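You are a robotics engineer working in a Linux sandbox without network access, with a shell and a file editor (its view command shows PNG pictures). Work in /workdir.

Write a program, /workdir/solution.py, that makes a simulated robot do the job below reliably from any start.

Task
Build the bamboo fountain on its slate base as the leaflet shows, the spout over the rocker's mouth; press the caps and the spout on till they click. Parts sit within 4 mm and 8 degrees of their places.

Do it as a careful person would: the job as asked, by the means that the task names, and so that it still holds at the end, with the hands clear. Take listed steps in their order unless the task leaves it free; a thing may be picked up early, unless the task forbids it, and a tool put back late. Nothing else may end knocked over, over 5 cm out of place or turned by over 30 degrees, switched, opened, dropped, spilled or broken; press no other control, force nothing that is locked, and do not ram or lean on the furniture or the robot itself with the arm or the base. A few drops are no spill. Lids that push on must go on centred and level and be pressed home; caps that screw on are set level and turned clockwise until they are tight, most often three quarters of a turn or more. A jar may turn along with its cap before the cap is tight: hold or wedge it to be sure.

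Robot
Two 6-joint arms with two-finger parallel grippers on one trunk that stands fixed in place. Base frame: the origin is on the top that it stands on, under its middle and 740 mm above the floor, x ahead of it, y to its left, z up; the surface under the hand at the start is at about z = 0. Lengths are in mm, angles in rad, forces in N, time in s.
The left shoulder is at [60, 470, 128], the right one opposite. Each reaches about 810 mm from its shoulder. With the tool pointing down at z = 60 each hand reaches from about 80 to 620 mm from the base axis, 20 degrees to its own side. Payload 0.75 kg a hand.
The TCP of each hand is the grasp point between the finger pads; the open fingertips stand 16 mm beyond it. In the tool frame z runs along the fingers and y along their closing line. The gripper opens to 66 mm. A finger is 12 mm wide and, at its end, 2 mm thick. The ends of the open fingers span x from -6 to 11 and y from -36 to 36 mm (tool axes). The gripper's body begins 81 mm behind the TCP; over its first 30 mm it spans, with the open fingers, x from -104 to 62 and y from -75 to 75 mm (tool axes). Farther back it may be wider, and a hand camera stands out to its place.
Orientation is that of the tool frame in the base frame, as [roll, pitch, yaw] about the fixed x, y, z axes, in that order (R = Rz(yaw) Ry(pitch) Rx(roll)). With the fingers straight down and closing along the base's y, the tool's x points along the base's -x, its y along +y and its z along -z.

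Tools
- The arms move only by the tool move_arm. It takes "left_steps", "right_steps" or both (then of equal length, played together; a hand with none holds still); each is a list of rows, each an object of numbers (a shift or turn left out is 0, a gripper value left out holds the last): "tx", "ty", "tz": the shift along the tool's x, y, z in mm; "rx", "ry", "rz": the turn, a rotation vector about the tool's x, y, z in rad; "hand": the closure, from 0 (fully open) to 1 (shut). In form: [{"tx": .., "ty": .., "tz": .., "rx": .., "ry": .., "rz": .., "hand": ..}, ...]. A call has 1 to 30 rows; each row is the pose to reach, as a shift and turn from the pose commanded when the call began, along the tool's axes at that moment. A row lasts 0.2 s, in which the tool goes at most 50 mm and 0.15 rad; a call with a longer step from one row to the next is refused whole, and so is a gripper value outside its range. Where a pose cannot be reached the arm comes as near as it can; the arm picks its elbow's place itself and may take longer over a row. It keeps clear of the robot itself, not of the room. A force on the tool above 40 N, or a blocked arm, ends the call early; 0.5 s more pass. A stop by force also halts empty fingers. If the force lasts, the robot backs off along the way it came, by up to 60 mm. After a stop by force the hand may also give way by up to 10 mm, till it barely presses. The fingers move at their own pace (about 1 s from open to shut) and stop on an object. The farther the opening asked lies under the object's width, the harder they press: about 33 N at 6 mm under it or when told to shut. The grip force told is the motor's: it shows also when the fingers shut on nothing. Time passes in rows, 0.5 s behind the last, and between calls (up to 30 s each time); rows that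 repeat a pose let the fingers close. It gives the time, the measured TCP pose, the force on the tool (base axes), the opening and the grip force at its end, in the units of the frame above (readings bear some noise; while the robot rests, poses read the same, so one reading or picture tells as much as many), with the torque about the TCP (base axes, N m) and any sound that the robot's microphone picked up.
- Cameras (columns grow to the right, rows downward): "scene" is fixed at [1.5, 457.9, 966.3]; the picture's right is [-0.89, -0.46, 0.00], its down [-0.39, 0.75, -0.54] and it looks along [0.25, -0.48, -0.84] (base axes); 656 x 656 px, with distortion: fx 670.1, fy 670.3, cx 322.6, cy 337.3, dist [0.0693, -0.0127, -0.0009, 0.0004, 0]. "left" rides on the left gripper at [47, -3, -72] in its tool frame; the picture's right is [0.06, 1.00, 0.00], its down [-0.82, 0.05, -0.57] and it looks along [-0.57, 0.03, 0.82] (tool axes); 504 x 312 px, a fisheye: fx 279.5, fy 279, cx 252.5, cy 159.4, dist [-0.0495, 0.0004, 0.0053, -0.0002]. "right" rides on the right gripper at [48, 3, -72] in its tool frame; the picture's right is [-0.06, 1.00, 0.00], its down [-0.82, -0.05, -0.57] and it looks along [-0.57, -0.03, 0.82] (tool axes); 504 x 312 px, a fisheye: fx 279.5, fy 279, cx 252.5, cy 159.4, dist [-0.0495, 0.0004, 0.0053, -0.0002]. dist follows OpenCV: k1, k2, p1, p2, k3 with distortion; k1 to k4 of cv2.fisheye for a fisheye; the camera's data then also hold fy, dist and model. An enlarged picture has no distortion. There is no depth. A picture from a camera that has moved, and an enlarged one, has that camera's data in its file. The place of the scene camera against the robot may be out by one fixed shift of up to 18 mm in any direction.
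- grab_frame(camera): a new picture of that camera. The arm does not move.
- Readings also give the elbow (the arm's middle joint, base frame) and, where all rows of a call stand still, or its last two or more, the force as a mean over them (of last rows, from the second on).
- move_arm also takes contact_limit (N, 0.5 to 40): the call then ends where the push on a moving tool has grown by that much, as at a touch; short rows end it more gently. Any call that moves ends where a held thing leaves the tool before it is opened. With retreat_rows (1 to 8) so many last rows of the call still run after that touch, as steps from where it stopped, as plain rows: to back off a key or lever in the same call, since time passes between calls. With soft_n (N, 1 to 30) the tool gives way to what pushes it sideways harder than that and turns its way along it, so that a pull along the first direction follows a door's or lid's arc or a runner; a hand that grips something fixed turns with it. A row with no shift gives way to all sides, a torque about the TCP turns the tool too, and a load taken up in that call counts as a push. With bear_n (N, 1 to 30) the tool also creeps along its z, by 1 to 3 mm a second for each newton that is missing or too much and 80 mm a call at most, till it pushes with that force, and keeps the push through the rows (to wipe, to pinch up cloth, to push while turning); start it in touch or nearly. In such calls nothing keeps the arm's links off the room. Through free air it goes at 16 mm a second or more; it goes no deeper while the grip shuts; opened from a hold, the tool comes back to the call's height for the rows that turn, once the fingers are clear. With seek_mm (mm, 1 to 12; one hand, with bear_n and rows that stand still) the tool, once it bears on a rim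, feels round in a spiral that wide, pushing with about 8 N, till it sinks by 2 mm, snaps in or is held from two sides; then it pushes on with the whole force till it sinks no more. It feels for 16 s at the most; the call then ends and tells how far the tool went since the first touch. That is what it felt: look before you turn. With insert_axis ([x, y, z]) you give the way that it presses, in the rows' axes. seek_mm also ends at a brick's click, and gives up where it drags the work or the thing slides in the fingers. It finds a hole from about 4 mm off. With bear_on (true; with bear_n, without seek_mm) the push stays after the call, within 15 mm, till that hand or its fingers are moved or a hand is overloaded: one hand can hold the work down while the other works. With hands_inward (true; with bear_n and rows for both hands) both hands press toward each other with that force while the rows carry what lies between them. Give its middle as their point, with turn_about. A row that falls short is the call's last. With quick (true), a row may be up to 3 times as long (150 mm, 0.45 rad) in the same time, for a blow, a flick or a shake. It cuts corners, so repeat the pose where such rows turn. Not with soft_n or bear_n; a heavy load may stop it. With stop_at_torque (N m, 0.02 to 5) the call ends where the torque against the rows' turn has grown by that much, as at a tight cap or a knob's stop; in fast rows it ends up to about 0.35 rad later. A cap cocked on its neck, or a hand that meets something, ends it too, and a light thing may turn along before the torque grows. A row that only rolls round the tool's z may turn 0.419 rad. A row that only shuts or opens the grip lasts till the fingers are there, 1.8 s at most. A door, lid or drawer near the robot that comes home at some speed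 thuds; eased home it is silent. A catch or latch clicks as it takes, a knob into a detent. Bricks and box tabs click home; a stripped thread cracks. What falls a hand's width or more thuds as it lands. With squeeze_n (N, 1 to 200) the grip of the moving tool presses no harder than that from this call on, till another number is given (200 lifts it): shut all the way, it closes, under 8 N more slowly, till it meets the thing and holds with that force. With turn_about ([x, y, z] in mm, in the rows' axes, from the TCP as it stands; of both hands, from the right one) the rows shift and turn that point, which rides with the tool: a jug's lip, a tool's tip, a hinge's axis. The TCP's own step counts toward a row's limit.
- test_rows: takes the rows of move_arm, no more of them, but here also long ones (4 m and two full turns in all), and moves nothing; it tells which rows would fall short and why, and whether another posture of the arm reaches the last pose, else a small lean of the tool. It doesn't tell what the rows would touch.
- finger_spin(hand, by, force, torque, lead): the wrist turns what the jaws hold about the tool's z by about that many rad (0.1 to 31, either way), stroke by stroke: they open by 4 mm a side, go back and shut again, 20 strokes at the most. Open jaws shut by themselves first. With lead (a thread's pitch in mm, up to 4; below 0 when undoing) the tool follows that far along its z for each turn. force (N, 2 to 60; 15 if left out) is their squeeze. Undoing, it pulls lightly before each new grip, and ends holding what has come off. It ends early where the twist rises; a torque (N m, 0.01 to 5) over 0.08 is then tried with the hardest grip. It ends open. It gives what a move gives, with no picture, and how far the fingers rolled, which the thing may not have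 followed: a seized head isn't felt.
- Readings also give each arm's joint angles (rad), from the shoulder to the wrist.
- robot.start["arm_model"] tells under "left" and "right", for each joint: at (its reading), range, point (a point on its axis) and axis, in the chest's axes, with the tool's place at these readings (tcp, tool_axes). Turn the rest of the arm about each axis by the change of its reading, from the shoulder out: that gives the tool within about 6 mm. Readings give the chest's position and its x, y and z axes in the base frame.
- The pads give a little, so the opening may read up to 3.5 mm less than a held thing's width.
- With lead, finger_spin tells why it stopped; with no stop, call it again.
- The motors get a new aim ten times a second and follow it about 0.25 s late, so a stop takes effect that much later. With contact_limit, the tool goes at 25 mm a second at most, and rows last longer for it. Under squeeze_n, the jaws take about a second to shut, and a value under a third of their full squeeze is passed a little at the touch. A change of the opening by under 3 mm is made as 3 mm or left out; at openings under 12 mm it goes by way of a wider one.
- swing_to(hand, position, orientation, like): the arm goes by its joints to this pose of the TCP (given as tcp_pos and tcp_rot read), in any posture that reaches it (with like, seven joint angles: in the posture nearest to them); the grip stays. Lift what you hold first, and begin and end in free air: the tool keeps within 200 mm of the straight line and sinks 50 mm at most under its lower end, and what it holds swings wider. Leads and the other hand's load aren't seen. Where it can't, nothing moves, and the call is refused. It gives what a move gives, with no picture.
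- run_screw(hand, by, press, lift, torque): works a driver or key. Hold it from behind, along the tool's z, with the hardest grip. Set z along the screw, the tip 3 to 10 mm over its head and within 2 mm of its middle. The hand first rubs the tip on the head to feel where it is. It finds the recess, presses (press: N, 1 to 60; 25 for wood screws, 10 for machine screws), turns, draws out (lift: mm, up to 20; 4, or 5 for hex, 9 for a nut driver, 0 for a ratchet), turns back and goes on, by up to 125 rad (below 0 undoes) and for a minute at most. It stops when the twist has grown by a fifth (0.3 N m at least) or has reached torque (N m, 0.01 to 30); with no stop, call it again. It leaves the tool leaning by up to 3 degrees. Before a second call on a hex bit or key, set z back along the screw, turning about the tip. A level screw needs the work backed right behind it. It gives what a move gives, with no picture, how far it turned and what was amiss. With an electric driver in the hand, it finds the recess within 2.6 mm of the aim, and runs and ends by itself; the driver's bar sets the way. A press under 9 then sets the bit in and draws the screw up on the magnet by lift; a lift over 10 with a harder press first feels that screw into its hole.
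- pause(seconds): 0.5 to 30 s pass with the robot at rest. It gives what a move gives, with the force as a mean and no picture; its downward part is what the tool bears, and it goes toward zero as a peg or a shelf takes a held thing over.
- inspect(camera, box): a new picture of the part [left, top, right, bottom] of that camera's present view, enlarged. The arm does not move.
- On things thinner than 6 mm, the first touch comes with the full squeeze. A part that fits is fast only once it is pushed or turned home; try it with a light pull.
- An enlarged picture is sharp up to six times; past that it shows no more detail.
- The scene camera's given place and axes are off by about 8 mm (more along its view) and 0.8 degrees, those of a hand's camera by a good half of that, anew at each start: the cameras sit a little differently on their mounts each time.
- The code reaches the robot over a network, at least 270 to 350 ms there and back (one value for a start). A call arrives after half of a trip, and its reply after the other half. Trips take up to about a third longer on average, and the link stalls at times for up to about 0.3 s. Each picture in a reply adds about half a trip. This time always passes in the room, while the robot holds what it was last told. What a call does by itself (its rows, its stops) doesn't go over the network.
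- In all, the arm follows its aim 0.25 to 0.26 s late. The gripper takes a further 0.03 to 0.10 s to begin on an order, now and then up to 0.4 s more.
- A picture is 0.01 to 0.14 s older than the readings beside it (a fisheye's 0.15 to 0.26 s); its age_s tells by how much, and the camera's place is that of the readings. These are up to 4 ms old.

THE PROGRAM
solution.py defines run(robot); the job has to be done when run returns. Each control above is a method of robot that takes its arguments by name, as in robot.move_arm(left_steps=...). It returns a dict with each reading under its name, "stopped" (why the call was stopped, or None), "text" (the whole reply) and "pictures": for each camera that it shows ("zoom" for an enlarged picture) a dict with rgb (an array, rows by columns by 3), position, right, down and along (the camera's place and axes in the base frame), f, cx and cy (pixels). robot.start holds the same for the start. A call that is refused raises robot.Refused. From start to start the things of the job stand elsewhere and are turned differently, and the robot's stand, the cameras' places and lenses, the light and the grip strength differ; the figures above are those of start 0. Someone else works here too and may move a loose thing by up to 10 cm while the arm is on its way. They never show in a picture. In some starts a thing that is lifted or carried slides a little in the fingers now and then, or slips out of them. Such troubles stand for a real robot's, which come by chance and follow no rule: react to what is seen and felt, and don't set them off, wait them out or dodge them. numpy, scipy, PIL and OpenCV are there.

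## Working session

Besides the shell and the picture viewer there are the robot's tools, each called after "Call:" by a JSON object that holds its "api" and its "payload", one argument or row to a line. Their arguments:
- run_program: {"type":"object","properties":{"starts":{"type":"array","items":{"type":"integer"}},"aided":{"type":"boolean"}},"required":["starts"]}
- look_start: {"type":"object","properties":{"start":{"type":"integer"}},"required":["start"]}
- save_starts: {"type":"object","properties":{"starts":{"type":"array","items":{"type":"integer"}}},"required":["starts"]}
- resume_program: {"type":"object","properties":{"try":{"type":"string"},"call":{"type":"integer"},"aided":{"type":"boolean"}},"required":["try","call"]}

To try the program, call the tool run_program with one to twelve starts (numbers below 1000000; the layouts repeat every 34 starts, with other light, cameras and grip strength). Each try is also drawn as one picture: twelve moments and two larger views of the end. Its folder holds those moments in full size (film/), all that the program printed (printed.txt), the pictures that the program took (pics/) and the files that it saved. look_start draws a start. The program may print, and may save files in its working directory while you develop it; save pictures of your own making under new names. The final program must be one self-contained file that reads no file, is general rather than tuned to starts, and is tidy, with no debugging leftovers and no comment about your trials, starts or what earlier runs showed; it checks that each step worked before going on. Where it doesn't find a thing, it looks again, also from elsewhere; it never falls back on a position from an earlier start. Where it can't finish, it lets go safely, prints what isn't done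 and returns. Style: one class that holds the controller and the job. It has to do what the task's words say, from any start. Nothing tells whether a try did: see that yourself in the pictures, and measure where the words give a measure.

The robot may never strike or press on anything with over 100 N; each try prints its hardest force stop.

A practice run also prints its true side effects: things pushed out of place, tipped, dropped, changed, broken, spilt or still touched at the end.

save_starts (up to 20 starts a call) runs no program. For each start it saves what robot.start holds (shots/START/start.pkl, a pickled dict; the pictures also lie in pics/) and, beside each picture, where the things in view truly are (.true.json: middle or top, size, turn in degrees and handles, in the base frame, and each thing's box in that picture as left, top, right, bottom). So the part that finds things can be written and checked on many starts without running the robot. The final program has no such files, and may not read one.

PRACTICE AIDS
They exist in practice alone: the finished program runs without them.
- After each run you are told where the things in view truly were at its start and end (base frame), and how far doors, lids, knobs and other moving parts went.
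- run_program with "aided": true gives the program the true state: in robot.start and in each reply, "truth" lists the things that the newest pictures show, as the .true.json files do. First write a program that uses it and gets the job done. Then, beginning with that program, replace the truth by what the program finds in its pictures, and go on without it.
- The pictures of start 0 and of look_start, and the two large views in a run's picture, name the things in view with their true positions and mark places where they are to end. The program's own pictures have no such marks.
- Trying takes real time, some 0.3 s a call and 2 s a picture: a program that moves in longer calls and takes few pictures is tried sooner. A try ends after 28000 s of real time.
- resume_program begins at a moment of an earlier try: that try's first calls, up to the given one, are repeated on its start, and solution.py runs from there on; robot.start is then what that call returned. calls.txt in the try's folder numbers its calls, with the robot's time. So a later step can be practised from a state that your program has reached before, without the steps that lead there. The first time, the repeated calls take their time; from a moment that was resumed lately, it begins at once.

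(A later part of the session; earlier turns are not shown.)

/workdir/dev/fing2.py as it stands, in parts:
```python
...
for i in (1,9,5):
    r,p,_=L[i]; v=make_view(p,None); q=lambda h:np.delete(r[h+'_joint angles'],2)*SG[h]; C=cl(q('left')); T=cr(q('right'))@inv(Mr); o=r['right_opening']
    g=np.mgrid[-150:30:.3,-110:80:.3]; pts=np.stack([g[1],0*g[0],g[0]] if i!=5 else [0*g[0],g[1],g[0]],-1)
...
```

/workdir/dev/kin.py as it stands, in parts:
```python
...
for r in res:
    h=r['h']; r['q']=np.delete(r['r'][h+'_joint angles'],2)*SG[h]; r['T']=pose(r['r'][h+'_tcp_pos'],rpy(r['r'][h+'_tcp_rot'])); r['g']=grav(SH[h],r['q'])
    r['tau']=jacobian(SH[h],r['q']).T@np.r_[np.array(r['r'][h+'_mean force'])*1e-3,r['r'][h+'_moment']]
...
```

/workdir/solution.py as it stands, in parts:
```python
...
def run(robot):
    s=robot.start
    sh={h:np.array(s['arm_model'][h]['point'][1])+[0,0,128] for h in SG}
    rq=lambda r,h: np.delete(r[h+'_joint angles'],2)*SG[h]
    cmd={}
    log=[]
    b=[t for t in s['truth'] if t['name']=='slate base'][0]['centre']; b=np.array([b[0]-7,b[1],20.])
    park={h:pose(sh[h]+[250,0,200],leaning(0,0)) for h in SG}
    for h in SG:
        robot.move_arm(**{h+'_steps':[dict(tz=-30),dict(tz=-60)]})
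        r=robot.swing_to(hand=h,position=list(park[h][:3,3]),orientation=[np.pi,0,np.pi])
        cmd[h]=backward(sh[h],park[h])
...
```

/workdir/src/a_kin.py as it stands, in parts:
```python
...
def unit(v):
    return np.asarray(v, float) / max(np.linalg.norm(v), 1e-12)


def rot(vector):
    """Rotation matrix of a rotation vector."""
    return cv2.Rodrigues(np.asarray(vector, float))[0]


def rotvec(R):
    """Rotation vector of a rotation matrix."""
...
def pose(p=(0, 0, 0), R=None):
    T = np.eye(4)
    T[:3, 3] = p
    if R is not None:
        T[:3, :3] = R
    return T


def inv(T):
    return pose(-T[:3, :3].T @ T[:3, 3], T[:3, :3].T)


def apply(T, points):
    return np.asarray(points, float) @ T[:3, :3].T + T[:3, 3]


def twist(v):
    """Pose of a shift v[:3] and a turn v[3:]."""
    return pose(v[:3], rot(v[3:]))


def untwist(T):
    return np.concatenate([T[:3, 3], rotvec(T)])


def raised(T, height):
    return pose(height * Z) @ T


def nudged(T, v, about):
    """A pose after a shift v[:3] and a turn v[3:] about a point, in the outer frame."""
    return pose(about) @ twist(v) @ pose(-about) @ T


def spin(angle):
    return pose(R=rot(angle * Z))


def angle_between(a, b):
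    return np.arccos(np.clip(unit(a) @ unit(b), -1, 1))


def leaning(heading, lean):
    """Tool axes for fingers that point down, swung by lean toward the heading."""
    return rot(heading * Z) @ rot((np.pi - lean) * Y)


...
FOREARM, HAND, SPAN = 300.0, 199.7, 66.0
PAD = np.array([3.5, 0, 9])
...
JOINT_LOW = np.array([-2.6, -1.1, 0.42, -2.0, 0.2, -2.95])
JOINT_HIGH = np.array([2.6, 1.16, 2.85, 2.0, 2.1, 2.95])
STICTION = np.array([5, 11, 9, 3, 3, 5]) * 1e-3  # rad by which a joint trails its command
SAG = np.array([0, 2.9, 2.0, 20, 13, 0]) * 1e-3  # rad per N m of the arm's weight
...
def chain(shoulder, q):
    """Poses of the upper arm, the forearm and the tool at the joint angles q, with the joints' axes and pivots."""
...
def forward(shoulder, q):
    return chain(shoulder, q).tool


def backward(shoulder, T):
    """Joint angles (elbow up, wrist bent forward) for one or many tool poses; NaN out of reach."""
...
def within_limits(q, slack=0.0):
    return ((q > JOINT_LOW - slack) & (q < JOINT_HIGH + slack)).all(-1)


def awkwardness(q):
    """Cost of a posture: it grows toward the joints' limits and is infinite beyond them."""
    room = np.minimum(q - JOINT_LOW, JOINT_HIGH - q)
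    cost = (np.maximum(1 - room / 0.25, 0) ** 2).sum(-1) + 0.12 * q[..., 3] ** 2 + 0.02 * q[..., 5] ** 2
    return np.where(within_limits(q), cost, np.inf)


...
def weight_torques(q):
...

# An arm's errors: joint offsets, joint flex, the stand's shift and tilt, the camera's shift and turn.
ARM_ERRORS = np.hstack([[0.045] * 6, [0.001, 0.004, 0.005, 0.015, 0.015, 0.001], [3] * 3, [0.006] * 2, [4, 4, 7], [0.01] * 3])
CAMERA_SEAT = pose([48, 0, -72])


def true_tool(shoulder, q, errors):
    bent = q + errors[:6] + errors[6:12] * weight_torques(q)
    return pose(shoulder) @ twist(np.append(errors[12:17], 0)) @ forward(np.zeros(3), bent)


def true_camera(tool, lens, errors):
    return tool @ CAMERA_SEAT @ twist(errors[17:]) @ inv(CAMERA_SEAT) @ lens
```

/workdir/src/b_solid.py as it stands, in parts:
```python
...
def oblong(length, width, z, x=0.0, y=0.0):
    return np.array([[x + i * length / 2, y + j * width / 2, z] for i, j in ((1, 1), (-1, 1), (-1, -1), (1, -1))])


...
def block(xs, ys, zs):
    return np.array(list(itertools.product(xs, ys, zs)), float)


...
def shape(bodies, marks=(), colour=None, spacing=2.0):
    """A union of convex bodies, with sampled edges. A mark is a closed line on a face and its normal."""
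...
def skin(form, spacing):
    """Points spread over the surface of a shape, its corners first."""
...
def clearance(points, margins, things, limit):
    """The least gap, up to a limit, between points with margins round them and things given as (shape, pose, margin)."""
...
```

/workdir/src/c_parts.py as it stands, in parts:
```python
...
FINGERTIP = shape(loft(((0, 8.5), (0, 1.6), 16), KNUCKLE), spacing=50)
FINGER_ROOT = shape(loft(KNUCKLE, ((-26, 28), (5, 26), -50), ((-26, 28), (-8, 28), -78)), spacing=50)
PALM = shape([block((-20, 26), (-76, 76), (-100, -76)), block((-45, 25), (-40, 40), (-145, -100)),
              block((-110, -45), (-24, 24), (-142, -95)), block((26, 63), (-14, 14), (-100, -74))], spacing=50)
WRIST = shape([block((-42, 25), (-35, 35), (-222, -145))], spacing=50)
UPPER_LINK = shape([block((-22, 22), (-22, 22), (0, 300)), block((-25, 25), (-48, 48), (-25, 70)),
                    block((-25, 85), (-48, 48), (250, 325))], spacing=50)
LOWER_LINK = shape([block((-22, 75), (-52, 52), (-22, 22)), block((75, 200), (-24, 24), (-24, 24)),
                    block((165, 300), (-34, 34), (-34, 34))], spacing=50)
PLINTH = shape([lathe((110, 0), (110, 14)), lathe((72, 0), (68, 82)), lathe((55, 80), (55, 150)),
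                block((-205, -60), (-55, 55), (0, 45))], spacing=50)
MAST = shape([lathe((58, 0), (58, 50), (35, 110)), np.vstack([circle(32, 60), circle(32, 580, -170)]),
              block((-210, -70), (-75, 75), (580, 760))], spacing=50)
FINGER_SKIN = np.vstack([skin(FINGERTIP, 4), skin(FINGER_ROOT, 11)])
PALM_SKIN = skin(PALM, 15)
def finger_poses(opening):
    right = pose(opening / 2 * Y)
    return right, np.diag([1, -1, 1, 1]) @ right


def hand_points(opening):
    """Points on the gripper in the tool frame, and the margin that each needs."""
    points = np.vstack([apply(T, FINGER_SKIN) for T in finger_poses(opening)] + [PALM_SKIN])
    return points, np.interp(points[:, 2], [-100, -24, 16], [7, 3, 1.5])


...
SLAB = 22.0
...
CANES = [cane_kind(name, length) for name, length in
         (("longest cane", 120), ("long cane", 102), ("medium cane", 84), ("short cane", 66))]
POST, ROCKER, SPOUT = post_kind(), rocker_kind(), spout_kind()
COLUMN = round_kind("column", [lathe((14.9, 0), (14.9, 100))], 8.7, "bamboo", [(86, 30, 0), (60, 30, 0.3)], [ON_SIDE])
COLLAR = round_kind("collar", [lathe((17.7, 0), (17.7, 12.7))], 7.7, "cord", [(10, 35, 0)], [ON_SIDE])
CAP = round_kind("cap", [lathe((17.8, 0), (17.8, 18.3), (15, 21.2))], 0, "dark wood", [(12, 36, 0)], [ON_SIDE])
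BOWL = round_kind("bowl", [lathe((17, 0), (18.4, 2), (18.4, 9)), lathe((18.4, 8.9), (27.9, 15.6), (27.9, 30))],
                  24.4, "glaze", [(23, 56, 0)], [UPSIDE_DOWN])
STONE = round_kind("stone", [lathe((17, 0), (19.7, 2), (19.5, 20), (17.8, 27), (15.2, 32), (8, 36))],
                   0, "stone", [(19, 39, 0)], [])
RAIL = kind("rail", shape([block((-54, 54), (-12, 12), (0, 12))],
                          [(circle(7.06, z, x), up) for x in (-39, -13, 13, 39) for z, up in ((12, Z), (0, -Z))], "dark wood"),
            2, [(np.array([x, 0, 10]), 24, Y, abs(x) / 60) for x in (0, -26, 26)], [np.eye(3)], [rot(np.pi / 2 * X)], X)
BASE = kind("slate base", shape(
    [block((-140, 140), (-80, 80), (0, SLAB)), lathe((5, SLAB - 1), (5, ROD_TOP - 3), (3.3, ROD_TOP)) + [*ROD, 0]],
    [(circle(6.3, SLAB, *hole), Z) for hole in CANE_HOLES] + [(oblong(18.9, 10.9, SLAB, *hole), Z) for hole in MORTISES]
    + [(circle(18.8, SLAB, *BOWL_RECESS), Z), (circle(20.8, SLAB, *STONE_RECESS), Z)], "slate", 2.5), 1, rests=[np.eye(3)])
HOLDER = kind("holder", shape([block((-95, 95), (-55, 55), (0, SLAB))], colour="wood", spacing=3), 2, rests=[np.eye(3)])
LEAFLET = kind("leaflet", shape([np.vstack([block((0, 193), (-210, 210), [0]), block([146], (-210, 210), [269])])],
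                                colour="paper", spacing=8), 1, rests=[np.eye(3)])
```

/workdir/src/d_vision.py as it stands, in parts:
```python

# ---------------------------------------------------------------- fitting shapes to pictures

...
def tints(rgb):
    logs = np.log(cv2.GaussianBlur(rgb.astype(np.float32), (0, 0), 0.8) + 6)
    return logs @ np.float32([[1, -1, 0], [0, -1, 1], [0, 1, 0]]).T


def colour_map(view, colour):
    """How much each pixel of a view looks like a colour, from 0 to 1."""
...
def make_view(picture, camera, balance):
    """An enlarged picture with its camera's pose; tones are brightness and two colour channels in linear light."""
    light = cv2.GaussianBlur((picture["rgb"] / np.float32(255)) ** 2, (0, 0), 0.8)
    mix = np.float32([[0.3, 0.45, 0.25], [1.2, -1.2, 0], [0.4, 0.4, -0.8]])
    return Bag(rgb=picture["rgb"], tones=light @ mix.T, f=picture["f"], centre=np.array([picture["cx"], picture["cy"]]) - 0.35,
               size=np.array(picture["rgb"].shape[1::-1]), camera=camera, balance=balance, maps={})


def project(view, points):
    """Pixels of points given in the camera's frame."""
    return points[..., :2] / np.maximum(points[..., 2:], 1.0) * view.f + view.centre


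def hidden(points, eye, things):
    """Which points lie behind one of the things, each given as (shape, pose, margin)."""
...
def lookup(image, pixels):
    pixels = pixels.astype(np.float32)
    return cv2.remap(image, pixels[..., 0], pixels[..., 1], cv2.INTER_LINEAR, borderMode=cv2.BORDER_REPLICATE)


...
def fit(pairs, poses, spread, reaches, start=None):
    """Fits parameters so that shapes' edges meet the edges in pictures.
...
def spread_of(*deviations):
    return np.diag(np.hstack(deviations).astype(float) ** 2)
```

View /workdir/tmp/a.png

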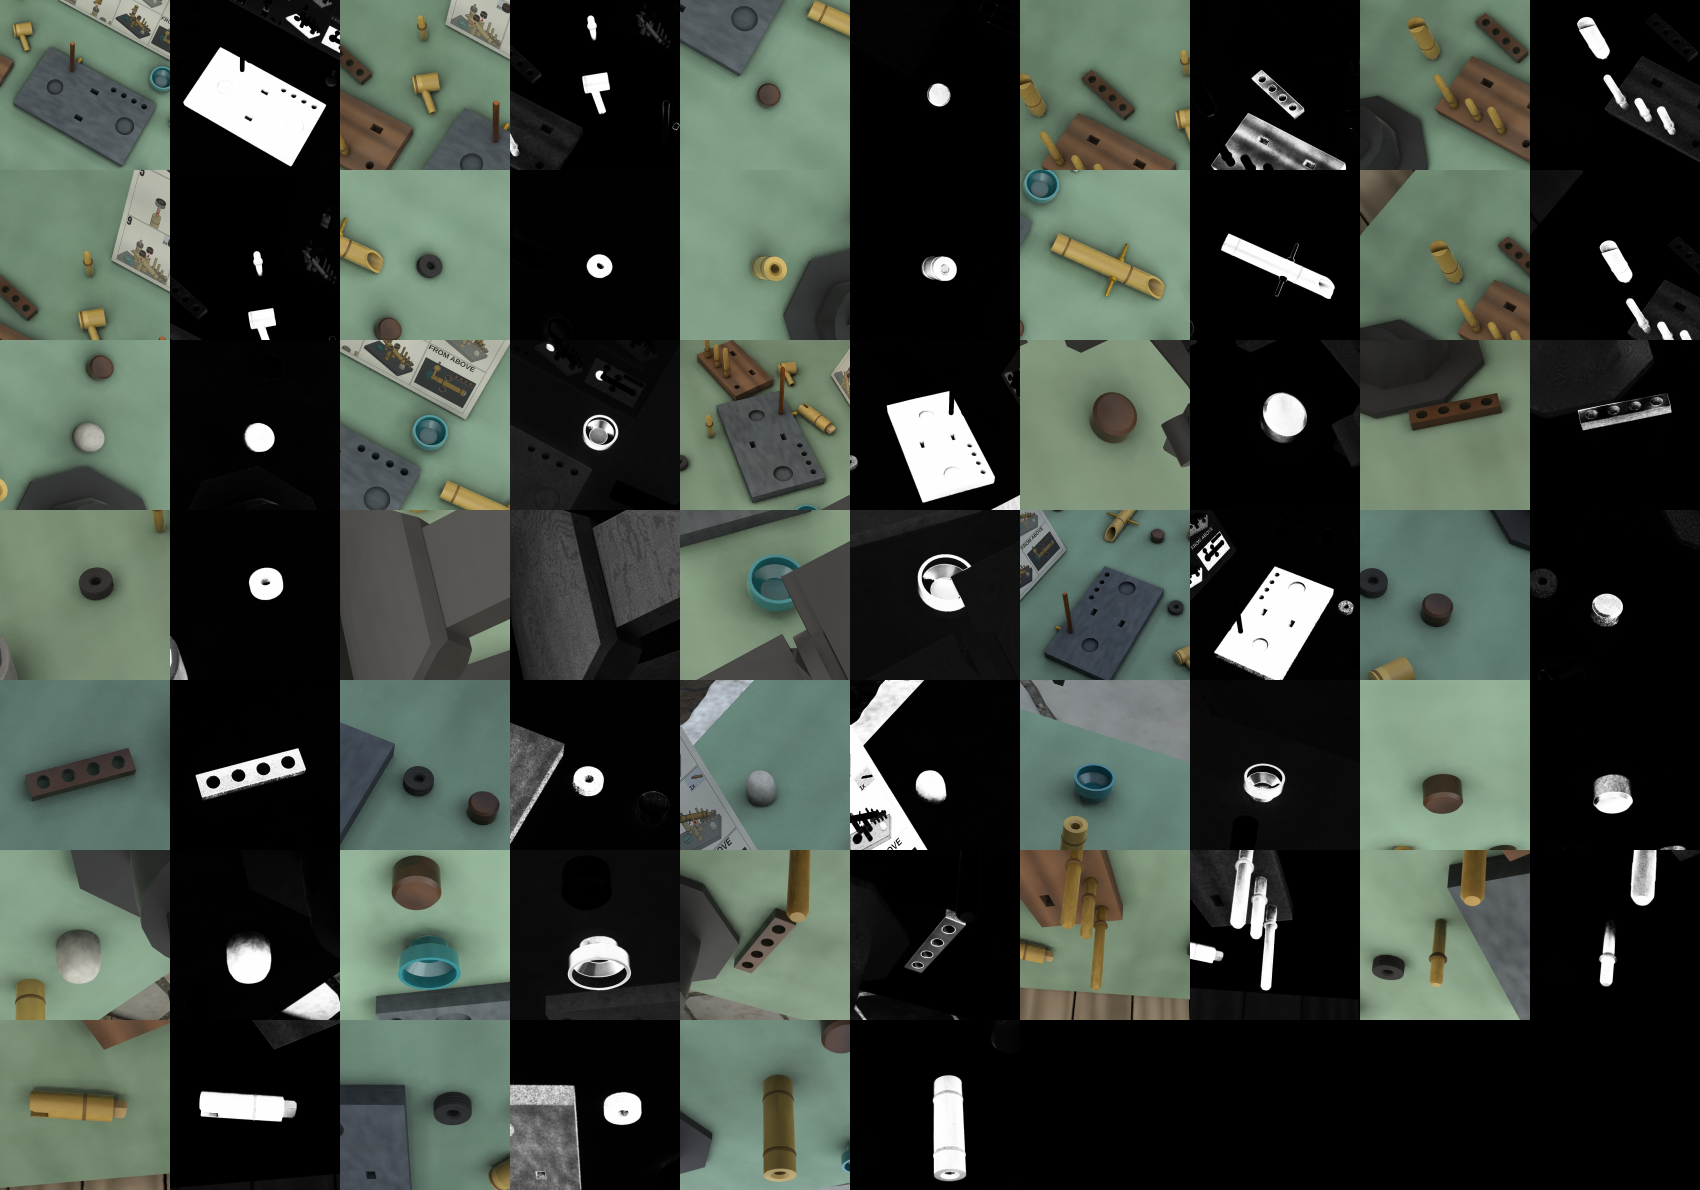

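```bash
cd /workdir && python - <<'E'
s=open('src/a_kin.py').read()
i=s.index("# An arm's errors")
s=s[:i]+'''# An arm's errors: joint offsets, joint flex, the stand's shift and tilt, the camera's shift and turn.
ARM_ERRORS = np.hstack([[0.045] * 6, [0.001, 0.004, 0.005, 0.015, 0.015, 0.001], [25, 25, 2], [0.005] * 2, [4, 4, 7], [0.01] * 3])
CAMERA_SEAT = np.array([48.0, 0, -72])
GAZE = 0.45  # rad from the fingers' line to the middle of what the hand camera sees past them


def stand(shoulder, errors):
    return pose(shoulder) @ twist(np.append(errors[12:17], 0))


def bending(q, errors):
    return errors[:6] + errors[6:12] * weight_torques(q)


def true_tool(shoulder, q, errors):
    return stand(shoulder, errors) @ forward(np.zeros(3), q + bending(q, errors))


def true_camera(tool, lens, errors):
    return tool @ nudged(lens, errors[17:], CAMERA_SEAT)


def derivative(function, x, scales):
    """Rates at which a pose, in its own frame, changes with each of its parameters."""
    undo = inv(function(x))
    return np.array([untwist(undo @ function(x + h * e)) / h for h, e in zip(1e-3 * scales, np.eye(len(x)))]).T


def stride(a, b):
    """Length of a move between two postures, in mm of the tool's travel or its like in turning."""
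    change = untwist(inv(forward(np.zeros(3), a)) @ forward(np.zeros(3), b))
    return max(np.linalg.norm(change[:3]), 300 * np.linalg.norm(change[3:]), 200 * np.abs(b - a).max())


def subdivided(path, step):
    postures = [path[0]]
    for a, b in zip(path, path[1:]):
        postures += list(np.linspace(a, b, int(stride(a, b) / step) + 2)[1:])
    return np.array(postures)


def paced(path, pace):
    """Postures along a path, one for each row, that ease in and out and lie at most pace apart."""
    postures = subdivided(path, 15)
    lengths = np.cumsum([0] + [stride(a, b) + 1e-6 for a, b in zip(postures, postures[1:])])
    for count in itertools.count(1):
        speeds = np.minimum(np.minimum(np.arange(count) + 1, np.arange(count, 0, -1)), 3) / 3
        if speeds.sum() * pace >= lengths[-1]:
            stops = np.cumsum(speeds) / speeds.sum() * lengths[-1]
            return np.array([np.interp(stops, lengths, joint) for joint in postures.T]).T
'''
s=s.replace('''def leaning(heading, lean):
    """Tool axes for fingers that point down, swung by lean toward the heading."""
    return rot(heading * Z) @ rot((np.pi - lean) * Y)
''','''def camera_pose(picture):
    u, _, v = np.linalg.svd(np.array([picture["right"], picture["down"], picture["along"]]).T)
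    return pose(picture["position"], u @ v)
''')
open('src/a_kin.py','w').write(s)
s=open('src/c_parts.py').read()
s=s.replace('''FINGER_SKIN =''','''SLAB_OF_ROOM = shape([block((-2000, 2000), (-2000, 2000), (-500, 0))], spacing=4000)
UPPER_BEADS = np.array([[0, 0, 130, 32], [0, 0, 180, 32], [0, 0, 230, 32], [10, 0, 285, 55], [60, 0, 300, 55]], float)
LOWER_BEADS = np.array([[x, 0, 0, 55 if x < 80 else 40] for x in range(40, 301, 26)], float)
FINGER_SKIN =''')
open('src/c_parts.py','w').write(s)
E
cat >> src/d_vision.py <<'E'


def visible(view, camera, points, things):
    """Pixels of points, and which of them the view shows."""
    local = apply(inv(camera), points)
    pixels = project(view, local)
    shown = (local[:, 2] > 15) & (pixels > 2).all(1) & (pixels < view.size - 3).all(1)
    if shown.any():
        shown[shown] = ~hidden(points[shown], camera[:3, 3], things)
    return pixels, shown


def filled(view, camera, form, T, things):
    """The share of a shape that a view shows, and how much of that has the shape's colour."""
    pixels, shown = visible(view, camera, apply(T, form.filling), things)
    return shown.mean(), lookup(colour_map(view, form.colour), pixels[shown][None]).mean() if shown.any() else 0.0


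def on_level(view, pixel, height):
    """The point at a height that a pixel shows, or None."""
    ray = view.camera[:3, :3] @ np.append((pixel - view.centre) / view.f, 1)
    return view.camera[:3, 3] + ray * (height - view.camera[2, 3]) / ray[2] if ray[2] < -0.2 else None


def blobs(view, colour, things):
    """Patches of a colour that no known thing explains, each with the picture's votes for and against it."""
    votes = 2 * colour_map(view, colour) - 1
    for form, T, _ in things:
        for solid in form.solids:
            local = apply(inv(view.camera) @ T, solid.points)
            if local[:, 2].min() > 10:
                hull = cv2.convexHull(project(view, local).round().astype(np.int32))
                cv2.fillConvexPoly(votes, hull, 0)
                cv2.polylines(votes, [hull], True, 0, 4)
    mask = cv2.morphologyEx((votes > 0).astype(np.uint8), cv2.MORPH_OPEN, np.ones((3, 3), np.uint8))
    _, _, boxes, middles = cv2.connectedComponentsWithStats(cv2.dilate(mask, np.ones((3, 3), np.uint8)))
    return [Bag(votes=votes, corner=box[:2], size=box[2:4], area=box[4], middle=middle)
            for box, middle in zip(boxes[1:], middles[1:])]


def best_cover(view, blob, form, T):
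    """Slides a shape's silhouette over a blob; gives the area explained in mm2, its share of the silhouette, and the pose."""
    middle = apply(T, form.centre)
    centre = apply(inv(view.camera), middle)
    corners = [project(view, apply(inv(view.camera) @ T, solid.points)) for solid in form.solids]
    low, high = np.vstack(corners).min(0), np.vstack(corners).max(0)
    if (high - low).max() > 3 * view.size.max():
        return 0, 0, T
    zoom = view.f / centre[2]
    step = max(1, int(zoom * max(1.6, form.volume ** (1 / 3) / 25)))
    low = low - 4 * step
    mask = np.zeros(((high - low)[::-1] / step).astype(int) + 5, np.float32)
    for points in corners:
        cv2.fillConvexPoly(mask, cv2.convexHull(((points - low) / step * 16).astype(np.int32)), 1, shift=4)
    rim = cv2.dilate(mask, np.ones((5, 5), np.uint8)) - mask
    border = (np.array(mask.shape[::-1]) * 0.6).astype(int) + 2
    corner = blob.corner - border * step
    votes = cv2.warpAffine(blob.votes, np.float32([[step, 0, corner[0]], [0, step, corner[1]]]),
                           tuple(map(int, blob.size // step + 2 * border)), flags=cv2.WARP_INVERSE_MAP)
    scores = cv2.matchTemplate(votes, mask, cv2.TM_CCORR) - cv2.matchTemplate(np.maximum(votes, 0), rim, cv2.TM_CCORR)
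    _, score, _, place = cv2.minMaxLoc(scores)
    spot = on_level(view, project(view, centre) + corner + step * np.array(place) - low, middle[2])
    if spot is None:
        return 0, 0, T
    return score * (step / zoom) ** 2, score / mask.sum(), pose(spot - middle) @ T
E
cat > src/e_arm.py <<'E'


# ---------------------------------------------------------------- the controller and the job

Setback = RuntimeError
ROW_KEYS = ("tx", "ty", "tz", "rx", "ry", "rz")
CRUISE_HEIGHT = 185


class FountainBuilder:
    """Finds the parts, plans grips for them and builds the fountain, checking each step with the cameras."""

    def __init__(self, robot):
        self.robot = robot
        self.random = np.random.default_rng(1)
        self.lenses = robot.start["pictures"]
        self.arms = [self.new_arm(side) for side in ("left", "right")]
        self.note(robot.start)
        for arm in self.arms:
            arm.command = arm.q.copy()
            arm.lens = inv(arm.read) @ camera_pose(self.lenses[arm.side])
        self.scene_fix = np.eye(4)
        self.balance = {}
        self.table_ends = np.array([-530.0, 530.0])
        self.floor = 165
        self.base = None
        self.things = []

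    def new_arm(self, side):
        model = self.robot.start["arm_model"][side]
        way = np.sign(model["axis"][0][2])
        return Bag(side=side, shoulder=np.add(model["point"][1], self.robot.start["chest position"]),
                   signs=np.array([way, 1, 1, way, 1, way]), errors=np.zeros(len(ARM_ERRORS)), spread=spread_of(ARM_ERRORS),
                   sights=[], trim=np.eye(4), lead=np.array([-STICTION, STICTION]), heading=np.zeros(6), held=None, grip=None)

    def other(self, arm):
        return self.arms[arm is self.arms[0]]

    # ------------------------------------------------------------ where the robot is

    def note(self, reply):
        for arm in self.arms:
            roll, pitch, yaw = reply[arm.side + "_tcp_rot"]
            arm.read = pose(reply[arm.side + "_tcp_pos"], rot(yaw * Z) @ rot(pitch * Y) @ rot(roll * X))
            arm.q = np.delete(reply[arm.side + "_joint angles"], 2) * arm.signs
            arm.opening = reply[arm.side + "_opening"]
        self.reply = reply
        return reply

    def tool(self, arm, q=None):
        """The tool's true pose, as far as it is known."""
        return arm.trim @ true_tool(arm.shoulder, arm.q if q is None else q, arm.errors)

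    def rough_postures(self, arm, tools):
        """Joint readings for many true tool poses, leaving the joints' flex aside."""
        return backward(np.zeros(3), inv(stand(arm.shoulder, arm.errors)) @ tools) - arm.errors[:6]

    def posture(self, arm, tool):
        """Joint readings at which the tool truly has this pose, or None."""
        q = bent = backward(np.zeros(3), inv(arm.trim @ stand(arm.shoulder, arm.errors)) @ tool)
        if np.isnan(bent).any():
            return None
        for _ in range(3):
            q = bent - bending(q, arm.errors)
        return q if within_limits(q, 0.04) else None

    def links(self, arm, q):
        frames, foot = chain(np.zeros(3), q + bending(q, arm.errors)), arm.trim @ stand(arm.shoulder, arm.errors)
        return foot @ frames.upper, foot @ frames.lower, foot @ frames.tool

    def arm_bodies(self, arm, q=None, opening=None):
        upper, lower, tool = self.links(arm, arm.q if q is None else q)
        fingers = [(form, tool @ T, margin) for T in finger_poses(arm.opening if opening is None else opening)
                   for form, margin in ((FINGERTIP, 1.5), (FINGER_ROOT, 3))]
        return [(UPPER_LINK, upper, 8), (LOWER_LINK, lower, 8), (WRIST, tool, 6), (PALM, tool, 5)] + fingers

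    def fixtures(self):
        feet = [apply(stand(arm.shoulder, arm.errors), np.zeros(3)) * [1, 1, 0] for arm in self.arms]
        return [(PLINTH, pose(foot), 3) for foot in feet] + [(MAST, pose(np.mean(feet, 0) - 60 * X), 8)]

    def standing(self, *without):
        """The things that rest somewhere, as obstacles."""
        left_out = [id(thing) for thing in without] + [id(arm.held) for arm in self.arms]
        return [(thing.kind.form, thing.T, 12 if thing.kind is LEAFLET else 0) for thing in self.things if id(thing) not in left_out]

    def obstacles(self, *without):
        """All that the arms must not touch; what lies beyond the table's ends counts as a wall."""
        walls = [(SLAB_OF_ROOM, pose(y * Y, rot(np.sign(y) * np.pi / 2 * X)), 0) for y in self.table_ends]
        return self.standing(*without) + self.fixtures() + walls + [(SLAB_OF_ROOM, pose(self.floor * Z), 0)]

    def gap(self, arm, q, opening, obstacles, limit=12, laden=False):
        """Free room round an arm in a posture, up to a limit."""
        upper, lower, tool = self.links(arm, q)
        points, margins = hand_points(opening)
        outlying = apply(tool, points[(np.hypot(points[:, 0], points[:, 1]) > 62) | (points[:, 2] > 10)])
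        own = clearance(outlying, 0, [(UPPER_LINK, upper, 15), (LOWER_LINK, lower, 3)], 5)
        points = [apply(tool, points), apply(upper, UPPER_BEADS[:, :3]), apply(lower, LOWER_BEADS[:, :3]), apply(tool, [-165 * Z])]
        margins = [margins, UPPER_BEADS[:, 3], LOWER_BEADS[:, 3], 45]
        if laden and arm.held:
            points.append(apply(tool @ arm.grip, arm.held.kind.skin))
            margins.append(np.ones(len(points[-1])))
        return own if own < 0 else clearance(np.vstack(points), np.hstack(margins), obstacles, limit)

    # ------------------------------------------------------------ moving

    def play(self, arm, commands, opening=None):
        """Sends commanded postures as rows."""
        commands = list(subdivided([arm.command, *commands], 43)[1:]) + [commands[-1]]
        hand = {} if opening is None else {"hand": float(np.clip(1 - opening / SPAN, 0, 1))}
        for first in range(0, len(commands), 30):
            batch, undo = commands[first:first + 30], inv(forward(arm.shoulder, arm.command))
            rows = [dict(zip(ROW_KEYS, map(float, untwist(undo @ forward(arm.shoulder, q)))), **hand) for q in batch]
            reply = self.note(self.robot.move_arm(**{arm.side + "_steps": rows}))
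            arm.command = arm.q.copy() if reply["stopped"] else batch[-1]
            self.dev_reply(arm)  #dev
            if reply["stopped"]:
                raise Setback(f"the {arm.side} arm stopped: {reply['stopped']}")

    def command_for(self, arm, q, heading):
        """The command under which the soft joints come to rest at q, each from the way that it is heading."""
        return q - SAG * weight_torques(q) + arm.lead.mean(0) + heading * (arm.lead[1] - arm.lead[0]) / 2

    def follow(self, arm, path, pace=34, opening=None, free=True):
        """Moves along a path of postures; in free air it also learns how far the joints trail."""
        start = before = arm.q
        commands = []
        for q in paced([start, *path], pace):
            moving = np.abs(q - before) > 3e-4
            arm.heading = np.where(moving, np.sign(q - before), arm.heading if commands else 0)
            before = np.where(moving, q, before)
            commands.append(self.command_for(arm, q, arm.heading))
        self.play(arm, commands, opening)
        if free:
            miss = (path[-1] - arm.q) * (arm.heading != 0)
            arm.lead += miss * (0.35 + 0.15 * np.outer([-1, 1], arm.heading) * (np.abs(miss) < 0.012))

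    def line(self, arm, start, end, step=15):
        """Postures along a straight line between two tool poses, as far as the arm reaches."""
        change = untwist(inv(start) @ end)
        count = int(max(np.linalg.norm(change[:3]), 200 * np.linalg.norm(change[3:])) / step) + 1
        postures = (self.posture(arm, start @ twist(change * k / count)) for k in range(1, count + 1))
        path = list(itertools.takewhile(lambda q: q is not None, postures))
        return path, len(path) == count

    def slide(self, arm, tool, pace=20, opening=None, free=True):
        path, whole = self.line(arm, self.tool(arm), tool)
        if not whole:
            raise Setback(f"the {arm.side} arm cannot reach")
        self.follow(arm, path, pace, opening, free)

    def settle(self, arm, tool, point=PAD, tolerance=0.5):
        """Brings a point of the tool frame to its place; the light wrist joints make up the last bit."""
        goal = self.posture(arm, tool)
        if goal is None:
            raise Setback(f"the {arm.side} arm cannot reach")
        for _ in range(7):
            now = self.tool(arm)
            miss = apply(tool, point) - apply(now, point)
            self.dev_miss.append(np.round(miss, 1).tolist())  #dev
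            if np.linalg.norm(miss * [1, 1, 0.35]) < tolerance and np.linalg.norm(rotvec(inv(now) @ tool)) < 0.015:
                break
            step = goal - arm.q
            still = (np.abs(step) < 0.0025) & (np.arange(6) < 3)
            frames = chain(np.zeros(3), arm.q + arm.errors[:6])
            rates = np.hstack([np.cross(frames.axes, apply(frames.tool, point) - frames.pivots) * [1, 1, 0.3], 50 * frames.axes]).T
            step[3:] += np.linalg.lstsq(rates[:, 3:], rates @ (step * still), rcond=None)[0]
            self.follow(arm, [arm.q + step * ~still])

    def climb(self, arm, q, opening, obstacles):
        """Postures straight up from q till hand and load are above all that stands on the table."""
        tool = self.tool(arm, q)
        lowest = apply(tool, hand_points(opening)[0])[:, 2].min()
        if arm.held:
            lowest = min(lowest, apply(tool @ arm.grip, arm.held.kind.skin)[:, 2].min())
        if lowest > CRUISE_HEIGHT - 5:
            return [q]
        least = min(self.gap(arm, q, opening, obstacles, laden=True), 4) - 1
        path = self.line(arm, tool, raised(tool, CRUISE_HEIGHT - lowest), 25)[0]
        return [q, *itertools.takewhile(lambda p: self.gap(arm, p, opening, obstacles, laden=True) > least, path)]

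    def route(self, arm, goal, opening):
        """A free path of postures to a goal: up, across and down."""
        obstacles = self.obstacles() + [(form, T, 25) for form, T, _ in self.arm_bodies(self.other(arm))]
        up, down = (self.climb(arm, q, opening, obstacles) for q in (arm.q, goal))
        ends = [self.gap(arm, q, opening, obstacles, laden=True) for q in (up[-1], down[-1])]

        def free(path, least):
            postures = subdivided(path, 18)
            return all(self.gap(arm, q, opening, obstacles, laden=True) > least for q in self.random.permutation(postures))

        if stride(arm.q, goal) < 70 and free([arm.q, goal], 6):
            return [goal]
        for attempt in range(400):
            count = min(attempt, 1 + attempt % 2)
            scatter = min(0.1 + attempt / 150, 0.7)
            vias = np.linspace(up[-1], down[-1], count + 2)[1:-1] + scatter * self.random.normal([0, -0.7, 0, 0, 0, 0], 1, (count, 6))
            vias = np.clip(vias, JOINT_LOW + 0.05, JOINT_HIGH - 0.05)
            if free([up[-1], *vias, down[-1]], min(*ends, 12 if attempt < 200 else 5) - 2):
                return up[1:] + list(vias) + down[::-1]
        raise Setback(f"no free way for the {arm.side} arm")

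    def travel(self, arm, goal, opening=None):
        if goal is None:
            raise Setback(f"the {arm.side} arm cannot reach")
        self.follow(arm, self.route(arm, goal, max(arm.opening, opening or 0)), opening=opening)

    def wake(self):
        """Lifts both hands, and makes their commanded poses known exactly."""
        for arm in self.arms:
            tool = raised(arm.read, max(280 - arm.read[2, 3], 1))
            self.play(arm, [backward(arm.shoulder, tool)])
            self.note(self.robot.swing_to(hand=arm.side, position=tool[:3, 3].tolist(),
                                          orientation=self.robot.start[arm.side + "_tcp_rot"]))
            arm.command = backward(arm.shoulder, tool)
E
cat > src/f_look.py <<'E'

    # ------------------------------------------------------------ looking

    def camera(self, arm, q=None):
        """True pose of a hand's camera, or with no arm of the scene camera."""
        if arm is None:
            return self.scene_fix @ camera_pose(self.lenses["scene"])
        return true_camera(self.tool(arm, q), arm.lens, arm.errors)

    def native_pixels(self, arm, points, q=None):
        """Pixels of points in a camera's plain picture, and which of them lie inside it."""
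        lens = self.lenses[arm.side if arm else "scene"]
        local = apply(inv(self.camera(arm, q)), points)
        off = np.hypot(local[:, 0], local[:, 1]) + 1e-9
        angle = np.arctan2(off, local[:, 2])
        radius = angle if arm else np.tan(np.minimum(angle, 0.95))
        pixels = lens["f"] * local[:, :2] * (radius * (1 + lens["dist"][0] * radius ** 2) / off)[:, None] + [lens["cx"], lens["cy"]]
        return pixels, ((pixels > 0) & (pixels < np.array(lens["rgb"].shape[1::-1]) - 1)).all(1)

    def robot_bodies(self):
        return self.fixtures() + [body for arm in self.arms for body in self.arm_bodies(arm)]

    def look(self, arm, points, border=15):
        """An enlarged view of some points and a border round them, or None if the camera faces away."""
        name = arm.side if arm else "scene"
        pixels, inside = self.native_pixels(arm, np.vstack([np.add(points, border * way) for way in (X, -X, Y, -Y, Z, -Z)]))
        if not inside.any():
            return None
        size = np.array(self.lenses[name]["rgb"].shape[1::-1])
        low, high = np.clip(pixels.min(0), 0, size), np.clip(pixels.max(0), 0, size)
        side = int(np.clip((high - low).max(), size[0] / 6, size[1]))
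        corner = np.clip((low + high - side) / 2, 0, size - side).astype(int)
        picture = self.note(self.robot.inspect(camera=name, box=np.append(corner, corner + side).tolist()))["pictures"]["zoom"]
        view = make_view(picture, None, self.balance[name])
        view.arm, view.robot = arm, self.robot_bodies()
        view.q, view.lens = (arm.q, inv(arm.read) @ camera_pose(picture)) if arm else (None, camera_pose(picture))
        view.camera = true_camera(self.tool(arm), view.lens, arm.errors) if arm else self.scene_fix @ view.lens
        return view

    def table_spots(self, step=40, ends=None):
        low, high = self.table_ends if ends is None else ends
        return block(np.arange(0, 761, step), np.arange(low + 10, high, step), [0])

    def learn_table(self):
        """Learns the table's colour in each camera, as the white balance, and how far the table runs."""
        spots = self.table_spots(10, (-900, 900))
        for arm in (None, *self.arms):
            name = arm.side if arm else "scene"
            pixels, inside = self.native_pixels(arm, spots)
            colours = lookup(tints(self.lenses[name]["rgb"]), pixels[inside][None])[0]
            green = colours[(colours[:, 0] + colours[:, 1] < -0.15) & (colours[:, 0] < 0) & (colours[:, 2] > 4)]
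            self.balance[name] = np.median(green, 0)
            if arm is None:
                table = spots[inside][np.linalg.norm((colours - self.balance[name]) * [1, 1, 0.08], axis=1) < 0.05]
                lanes, counts = np.unique(table[:, 1], return_counts=True)
                self.table_ends = np.array([min(lanes[counts > 8].min(), -530), max(lanes[counts > 8].max(), 530)])

    def viewpoints(self, arm, target, distances, elevations, count):
        """Postures, free of obstacles, from which a hand's camera faces a point."""
        azimuth, elevation = self.random.uniform(-np.pi, np.pi, 4000), self.random.uniform(*elevations, 4000)
        sight = -np.stack([np.cos(azimuth) * np.cos(elevation), np.sin(azimuth) * np.cos(elevation), np.sin(elevation)], 1)
        across = np.cross(sight, self.random.normal(size=sight.shape))
        across /= np.linalg.norm(across, axis=1, keepdims=True)
        tools = np.tile(np.eye(4), (len(sight), 1, 1))
        tools[:, :3, :3] = np.stack([np.cross(across, sight), across, sight], 2) @ rot(GAZE * Y)
        tools[:, :3, 3] = target - sight * self.random.uniform(*distances, (len(sight), 1)) - tools[:, :3, :3] @ CAMERA_SEAT
        postures = self.rough_postures(arm, tools)
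        obstacles, room = self.obstacles(), 12 if len(arm.sights) > 2 else 30
        easy = postures[(awkwardness(postures) < 0.6) & (tools[:, 2, 3] > CRUISE_HEIGHT)]
        return list(itertools.islice((q for q in easy if self.gap(arm, q, SPAN, obstacles, room) >= room), count))

    def watch(self, arm, points, busy=()):
        """Parks a hand where its camera sees some points, away from the other arm's coming postures
        and out of the scene camera's sight of them."""
        worker, target = self.other(arm), np.mean(points, 0)
        keep_off = [body for q in busy for body in self.arm_bodies(worker, q)]
        screens = self.standing() + (self.arm_bodies(worker, busy[-1]) if len(busy) else [])
        scene_eye = self.camera(None)[:3, 3]

        def cost(q):
            eye = self.camera(arm, q)[:3, 3]
            return (4 * hidden(points, scene_eye, self.arm_bodies(arm, q)).mean() + 3 * hidden(points, eye, screens).mean()
                    + 3 * (1 - self.native_pixels(arm, points, q)[1].mean()) + 3 * hidden(points, eye, self.arm_bodies(arm, q)).mean()
                    + abs(unit((eye - target)[:2]) @ unit((scene_eye - target)[:2])) + np.linalg.norm(eye - target) / 400
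                    + max(0, 330 - eye[1] * np.sign(arm.shoulder[1])) / 80 + (90 - self.gap(arm, q, SPAN, keep_off, 90)) / 6)

        far = np.linalg.norm(target - arm.shoulder)
        arm.trim = np.eye(4)
        choices = sorted(self.viewpoints(arm, target, (280, max(far, 550)), (0.2, 1.0), 60), key=cost)
        self.go_to_any(arm, [q for q in choices[:6] if cost(q) < cost(arm.q) - 0.7])

    def go_to_any(self, arm, postures):
        """Moves an empty hand to the first of some postures to which a way is free."""
        for q in postures:
            if self.gap(arm, q, SPAN, self.arm_bodies(self.other(arm)), 40) >= 40:
                try:
                    path = self.route(arm, q, SPAN)
                except Setback:
                    continue
                self.follow(arm, path, opening=SPAN)
                return True
        return False

    # ------------------------------------------------------------ calibration

    def find_base(self):
        """Finds the slate base with the scene camera, and corrects that camera's pose by it."""
        middle = block(range(220, 441, 55), range(-250, 251, 50), [SLAB])
        for _ in range(5):
            for arm in self.arms:
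                self.watch(arm, middle, [self.other(arm).q])
            view = self.look(None, middle, 120)
            for _, _, guess in self.proposals(view, [BASE], 0.3):
                close = self.look(None, apply(guess, BASE.form.points), 35)
                results = [fit([(close, BASE.form, close.robot)], lambda x, T=T: [(close.lens @ twist(x[:6]), T @ twist(x[6:]))],
                               spread_of([8, 8, 14], [0.014] * 3, [40, 40, 0.01, 1e-5, 1e-5, 0.2]), (20, 12, 8, 4, 2, 2))
                           for T in (guess, guess @ spin(np.pi))]
                best = max(results, key=lambda result: result.lines[0].match)
                (camera, T), line = best.poses[0], best.lines[0]
                self.dev_show("base", [close], best)  #dev
                if line.match > 0.75:
                    middle = apply(T, BASE.skin[BASE.skin[:, 2] > SLAB - 1])
                    if self.base is None or line.shown > self.base.shown:
                        self.base = Bag(kind=BASE, T=T, built=True, shown=line.shown)
                        self.scene_fix = camera @ inv(close.lens)
                    break
            else:
                middle = self.table_spots(60)
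                for arm in self.arms:
                    self.go_to_any(arm, self.viewpoints(arm, arm.shoulder * [4, 1, 0], (300, 450), (1.0, 1.5), 5))
            if self.base and self.base.shown > 0.85:
                break
        if self.base is None:
            raise Setback("the slate base was not found")
        self.things.append(self.base)

    def sight_base(self, arm):
        """Measures a hand camera's pose against the base, and refits the arm's errors to all such sights."""
        form, T = BASE.form, self.base.T
        view = self.look(arm, apply(T, form.points), 25 if len(arm.sights) > 2 else 100)
        rates = derivative(lambda e: true_camera(true_tool(arm.shoulder, view.q, e), view.lens, e), arm.errors, ARM_ERRORS)
        spread = rates @ arm.spread @ rates.T + spread_of([2] * 3, [0.006] * 3)
        pairs = [(view, form, view.robot + self.standing(self.base))]

        def poses(x):
            return [(view.camera @ twist(x), T)]

        for attempt in range(12):
            start = self.random.multivariate_normal(np.zeros(6), spread) * (attempt > 0)
            result = fit(pairs, poses, spread, (50, 35, 20, 12, 8, 4, 2)[3 * (len(arm.sights) > 3):], start)
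            if result.lines[0].match > 0.7:
                break
        result = fit(pairs, poses, spread_of([100] * 3, [0.3] * 3), (3, 2, 2), result.x)
        self.dev_show("sight", [view], result)  #dev
        if result.lines[0].match > 0.7 and result.lines[0].shown > 0.4:
            weight = np.linalg.inv(result.spread + spread_of([0.4] * 3, [0.0012] * 3))
            arm.sights.append(Bag(q=view.q, lens=view.lens, camera=result.poses[0][0], weight=weight))
            self.refit_errors(arm)

    def refit_errors(self, arm):
        for _ in range(3):
            information = np.diag(ARM_ERRORS ** -2.0)
            pull = -information @ arm.errors
            for sight in arm.sights:
                def camera(errors):
                    return true_camera(true_tool(arm.shoulder, sight.q, errors), sight.lens, errors)

                rates, miss = derivative(camera, arm.errors, ARM_ERRORS), untwist(inv(camera(arm.errors)) @ sight.camera)
                sight.misfit = miss @ sight.weight @ miss
                weight = sight.weight / np.sqrt(1 + sight.misfit / 25)
                information += rates.T @ weight @ rates
                pull += rates.T @ weight @ miss
            arm.spread = np.linalg.inv(information)
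            arm.errors = arm.errors + arm.spread @ pull

    def calibrate(self, arm):
        """Learns an arm's errors by looking at the base from the postures that tell the most."""
        target = apply(self.base.T, SLAB * Z)
        choices = []
        for q in self.viewpoints(arm, target, (230, 520), (0.5, 1.55), 90):
            rates = derivative(lambda e: true_camera(true_tool(arm.shoulder, q, e), arm.lens, e), arm.errors, ARM_ERRORS)
            far = np.linalg.norm(self.camera(arm, q)[:3, 3] - target) / 300
            choices.append((q, rates / np.repeat([0.6 * far ** 2, 0.002 * far], 3)[:, None]))
        for _ in range(30):
            if len(arm.sights) >= 12 or not choices:
                break
            choices.sort(key=lambda choice: np.linalg.slogdet(np.eye(6) + choice[1] @ arm.spread @ choice[1].T)[1])
            if self.go_to_any(arm, [choices.pop()[0]]):
                self.sight_base(arm)
        self.dev("calibrated", arm.side, [round(s.misfit) for s in arm.sights], arm.errors)  #dev
        if len(arm.sights) < 5:
            raise Setback(f"the {arm.side} hand's camera does not find the base")
        self.watch(arm, apply(self.base.T, oblong(240, 120, 40)))
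E
cat > src/g_find.py <<'E'

    # ------------------------------------------------------------ finding things

    def level_at(self, kind, spot, rest):
        """Height of what a thing would rest on at a spot; an upright cane there stands in a hole."""
        for thing in self.things:
            if (thing.kind is BASE or thing.kind is HOLDER) and (np.abs(apply(inv(thing.T), spot)) < thing.kind.form.half)[:2].all():
                return CANE_FOOT if kind.name.endswith("cane") and rest[2, 2] > 0.9 else SLAB
        return 0.0

    def on_table(self, spot):
        return spot is not None and -60 < spot[0] < 820 and self.table_ends[0] - 120 < spot[1] < self.table_ends[1] + 120

    def proposals(self, view, kinds, least=0.35):
        """Likely (explained area, kind, pose) for the unexplained patches of colour in a view."""
        found = []
        for colour in {kind.form.colour for kind in kinds}:
            known = [body for body in self.standing() if body[0].colour in (colour, "paper")]
            for blob in blobs(view, colour, known + view.robot):
                spot = on_level(view, blob.middle, 20)
                if not self.on_table(spot):
                    continue
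                area = blob.area * (apply(inv(view.camera), spot)[2] / view.f) ** 2
                covers = [cover for kind in kinds if kind.form.colour == colour and 0.2 < area / kind.form.volume ** (2 / 3) < 14
                          for cover in self.covers(view, blob, kind, least)]
                covers.sort(key=lambda cover: -cover[0])
                found += [cover for cover in covers[:5] if cover[0] > 0.7 * covers[0][0]]
        return sorted(found, key=lambda cover: -cover[0])

    def covers(self, view, blob, kind, least):
        """The best-covering poses of a kind over a blob, for each way that it can lie."""
        for rest in kind.rests + kind.tumbles:
            upright = abs(rest[2, 2]) > 0.99
            count = 24 if not upright else 24 // kind.turns if kind.turns else 1
            height = apply(rest, kind.form.centre)[2]
            level = self.level_at(kind, on_level(view, blob.middle, height + SLAB / 2), rest)
            spot = on_level(view, blob.middle, height + level) - height * Z
            tries = [best_cover(view, blob, kind.form, pose(spot) @ spin(k * np.pi / 12) @ rest) for k in range(count)]
            best = int(np.argmax([area for area, _, _ in tries]))
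            for area, share, T in [tries[best]] + ([tries[best - 12]] if count == 24 and kind.grips else []):
                if share > least:
                    yield area, kind, T

    def examine(self, kind, T, views, itself=None, reaches=(9, 5, 3, 2), loose=False):
        """Fits a resting thing to views, and judges how well they bear it out."""
        form, others = kind.form, self.standing(itself)
        middle = apply(T, form.centre)
        shares = [(filled(view, view.camera, form, T, view.robot + others)[0], view) for view in views]
        shares = [(share * min(view.f / np.linalg.norm(view.camera[:3, 3] - middle), 1.3), view) for share, view in shares if share > 0.25]
        views = [view for _, view in sorted(shares, key=lambda pair: -pair[0])[:4]]
        if not views:
            return Bag(kind=kind, T=T, fill=0, match=0, shown=0, worth=0, sure=False)
        spread = spread_of([12, 12, 12, 0.3, 0.3, 0.3] if loose else [12, 12, 1, 0.02, 0.02, 0.25], [1.2] * 3 * len(views))
        axis = T[:3, :3] @ kind.axis
        if kind is POST:
            spread[3:6, 3:6] += 0.1 * np.outer(axis, axis)
        elif kind.name.endswith("cane") or kind is SPOUT or kind is ROCKER:
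            spread[3:6, 3:6] += 0.01 * np.eye(3)

        def poses(x):
            moved = nudged(T, x[:6], middle)
            return [(pose(shift) @ view.camera, moved) for view, shift in zip(views, x[6:].reshape(-1, 3))]

        result = fit([(view, form, view.robot + others) for view in views], poses, spread, reaches)
        shown, fill = np.array([filled(view, camera, form, moved, view.robot + others)
                                for view, (camera, moved) in zip(views, result.poses)]).T
        fill = shown @ fill / (shown.sum() + 1e-9)
        match = np.average([line.match for line in result.lines], weights=[line.seen + 1e-9 for line in result.lines])
        return Bag(kind=kind, T=result.poses[0][1], fill=fill, match=match, shown=shown.sum(), views=views, result=result,
                   worth=form.volume ** 0.5 * max(2 * fill - 1, 0.01) * match ** 2 * min(shown.sum(), 1.5) ** 0.3,
                   sure=fill > 0.6 and match > 0.65 and shown.sum() > 0.45)

    def recognise(self, kinds, views):
        """Adds those of the wanted kinds that the views show to the known things; gives the kinds still missing."""
        missing = list(kinds)
        for _ in range(4):
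            guesses = []
            wanted = list({kind.name: kind for kind in missing}.values())
            for _, kind, T in sorted((found for view in views for found in self.proposals(view, wanted)), key=lambda found: -found[0]):
                if not any(kind is other and alike(kind, T, U, 7, 0.3) for other, U in guesses):
                    guesses.append((kind, T))
            findings = sorted((self.examine(kind, T, views) for kind, T in guesses), key=lambda finding: -finding.worth)
            self.dev_findings(findings)  #dev
            count, fresh = len(missing), []
            for finding in findings:
                kind = finding.kind
                if not finding.sure or not any(kind is other for other in missing):
                    continue
                if clearance(apply(finding.T, kind.form.filling), 0, [(form, T, 0) for form, T, _ in self.standing()], 1) < -4 \
                        and not self.in_hole(kind, finding.T):
                    continue
                if self.examine(kind, finding.T, views, reaches=(2,)).sure:
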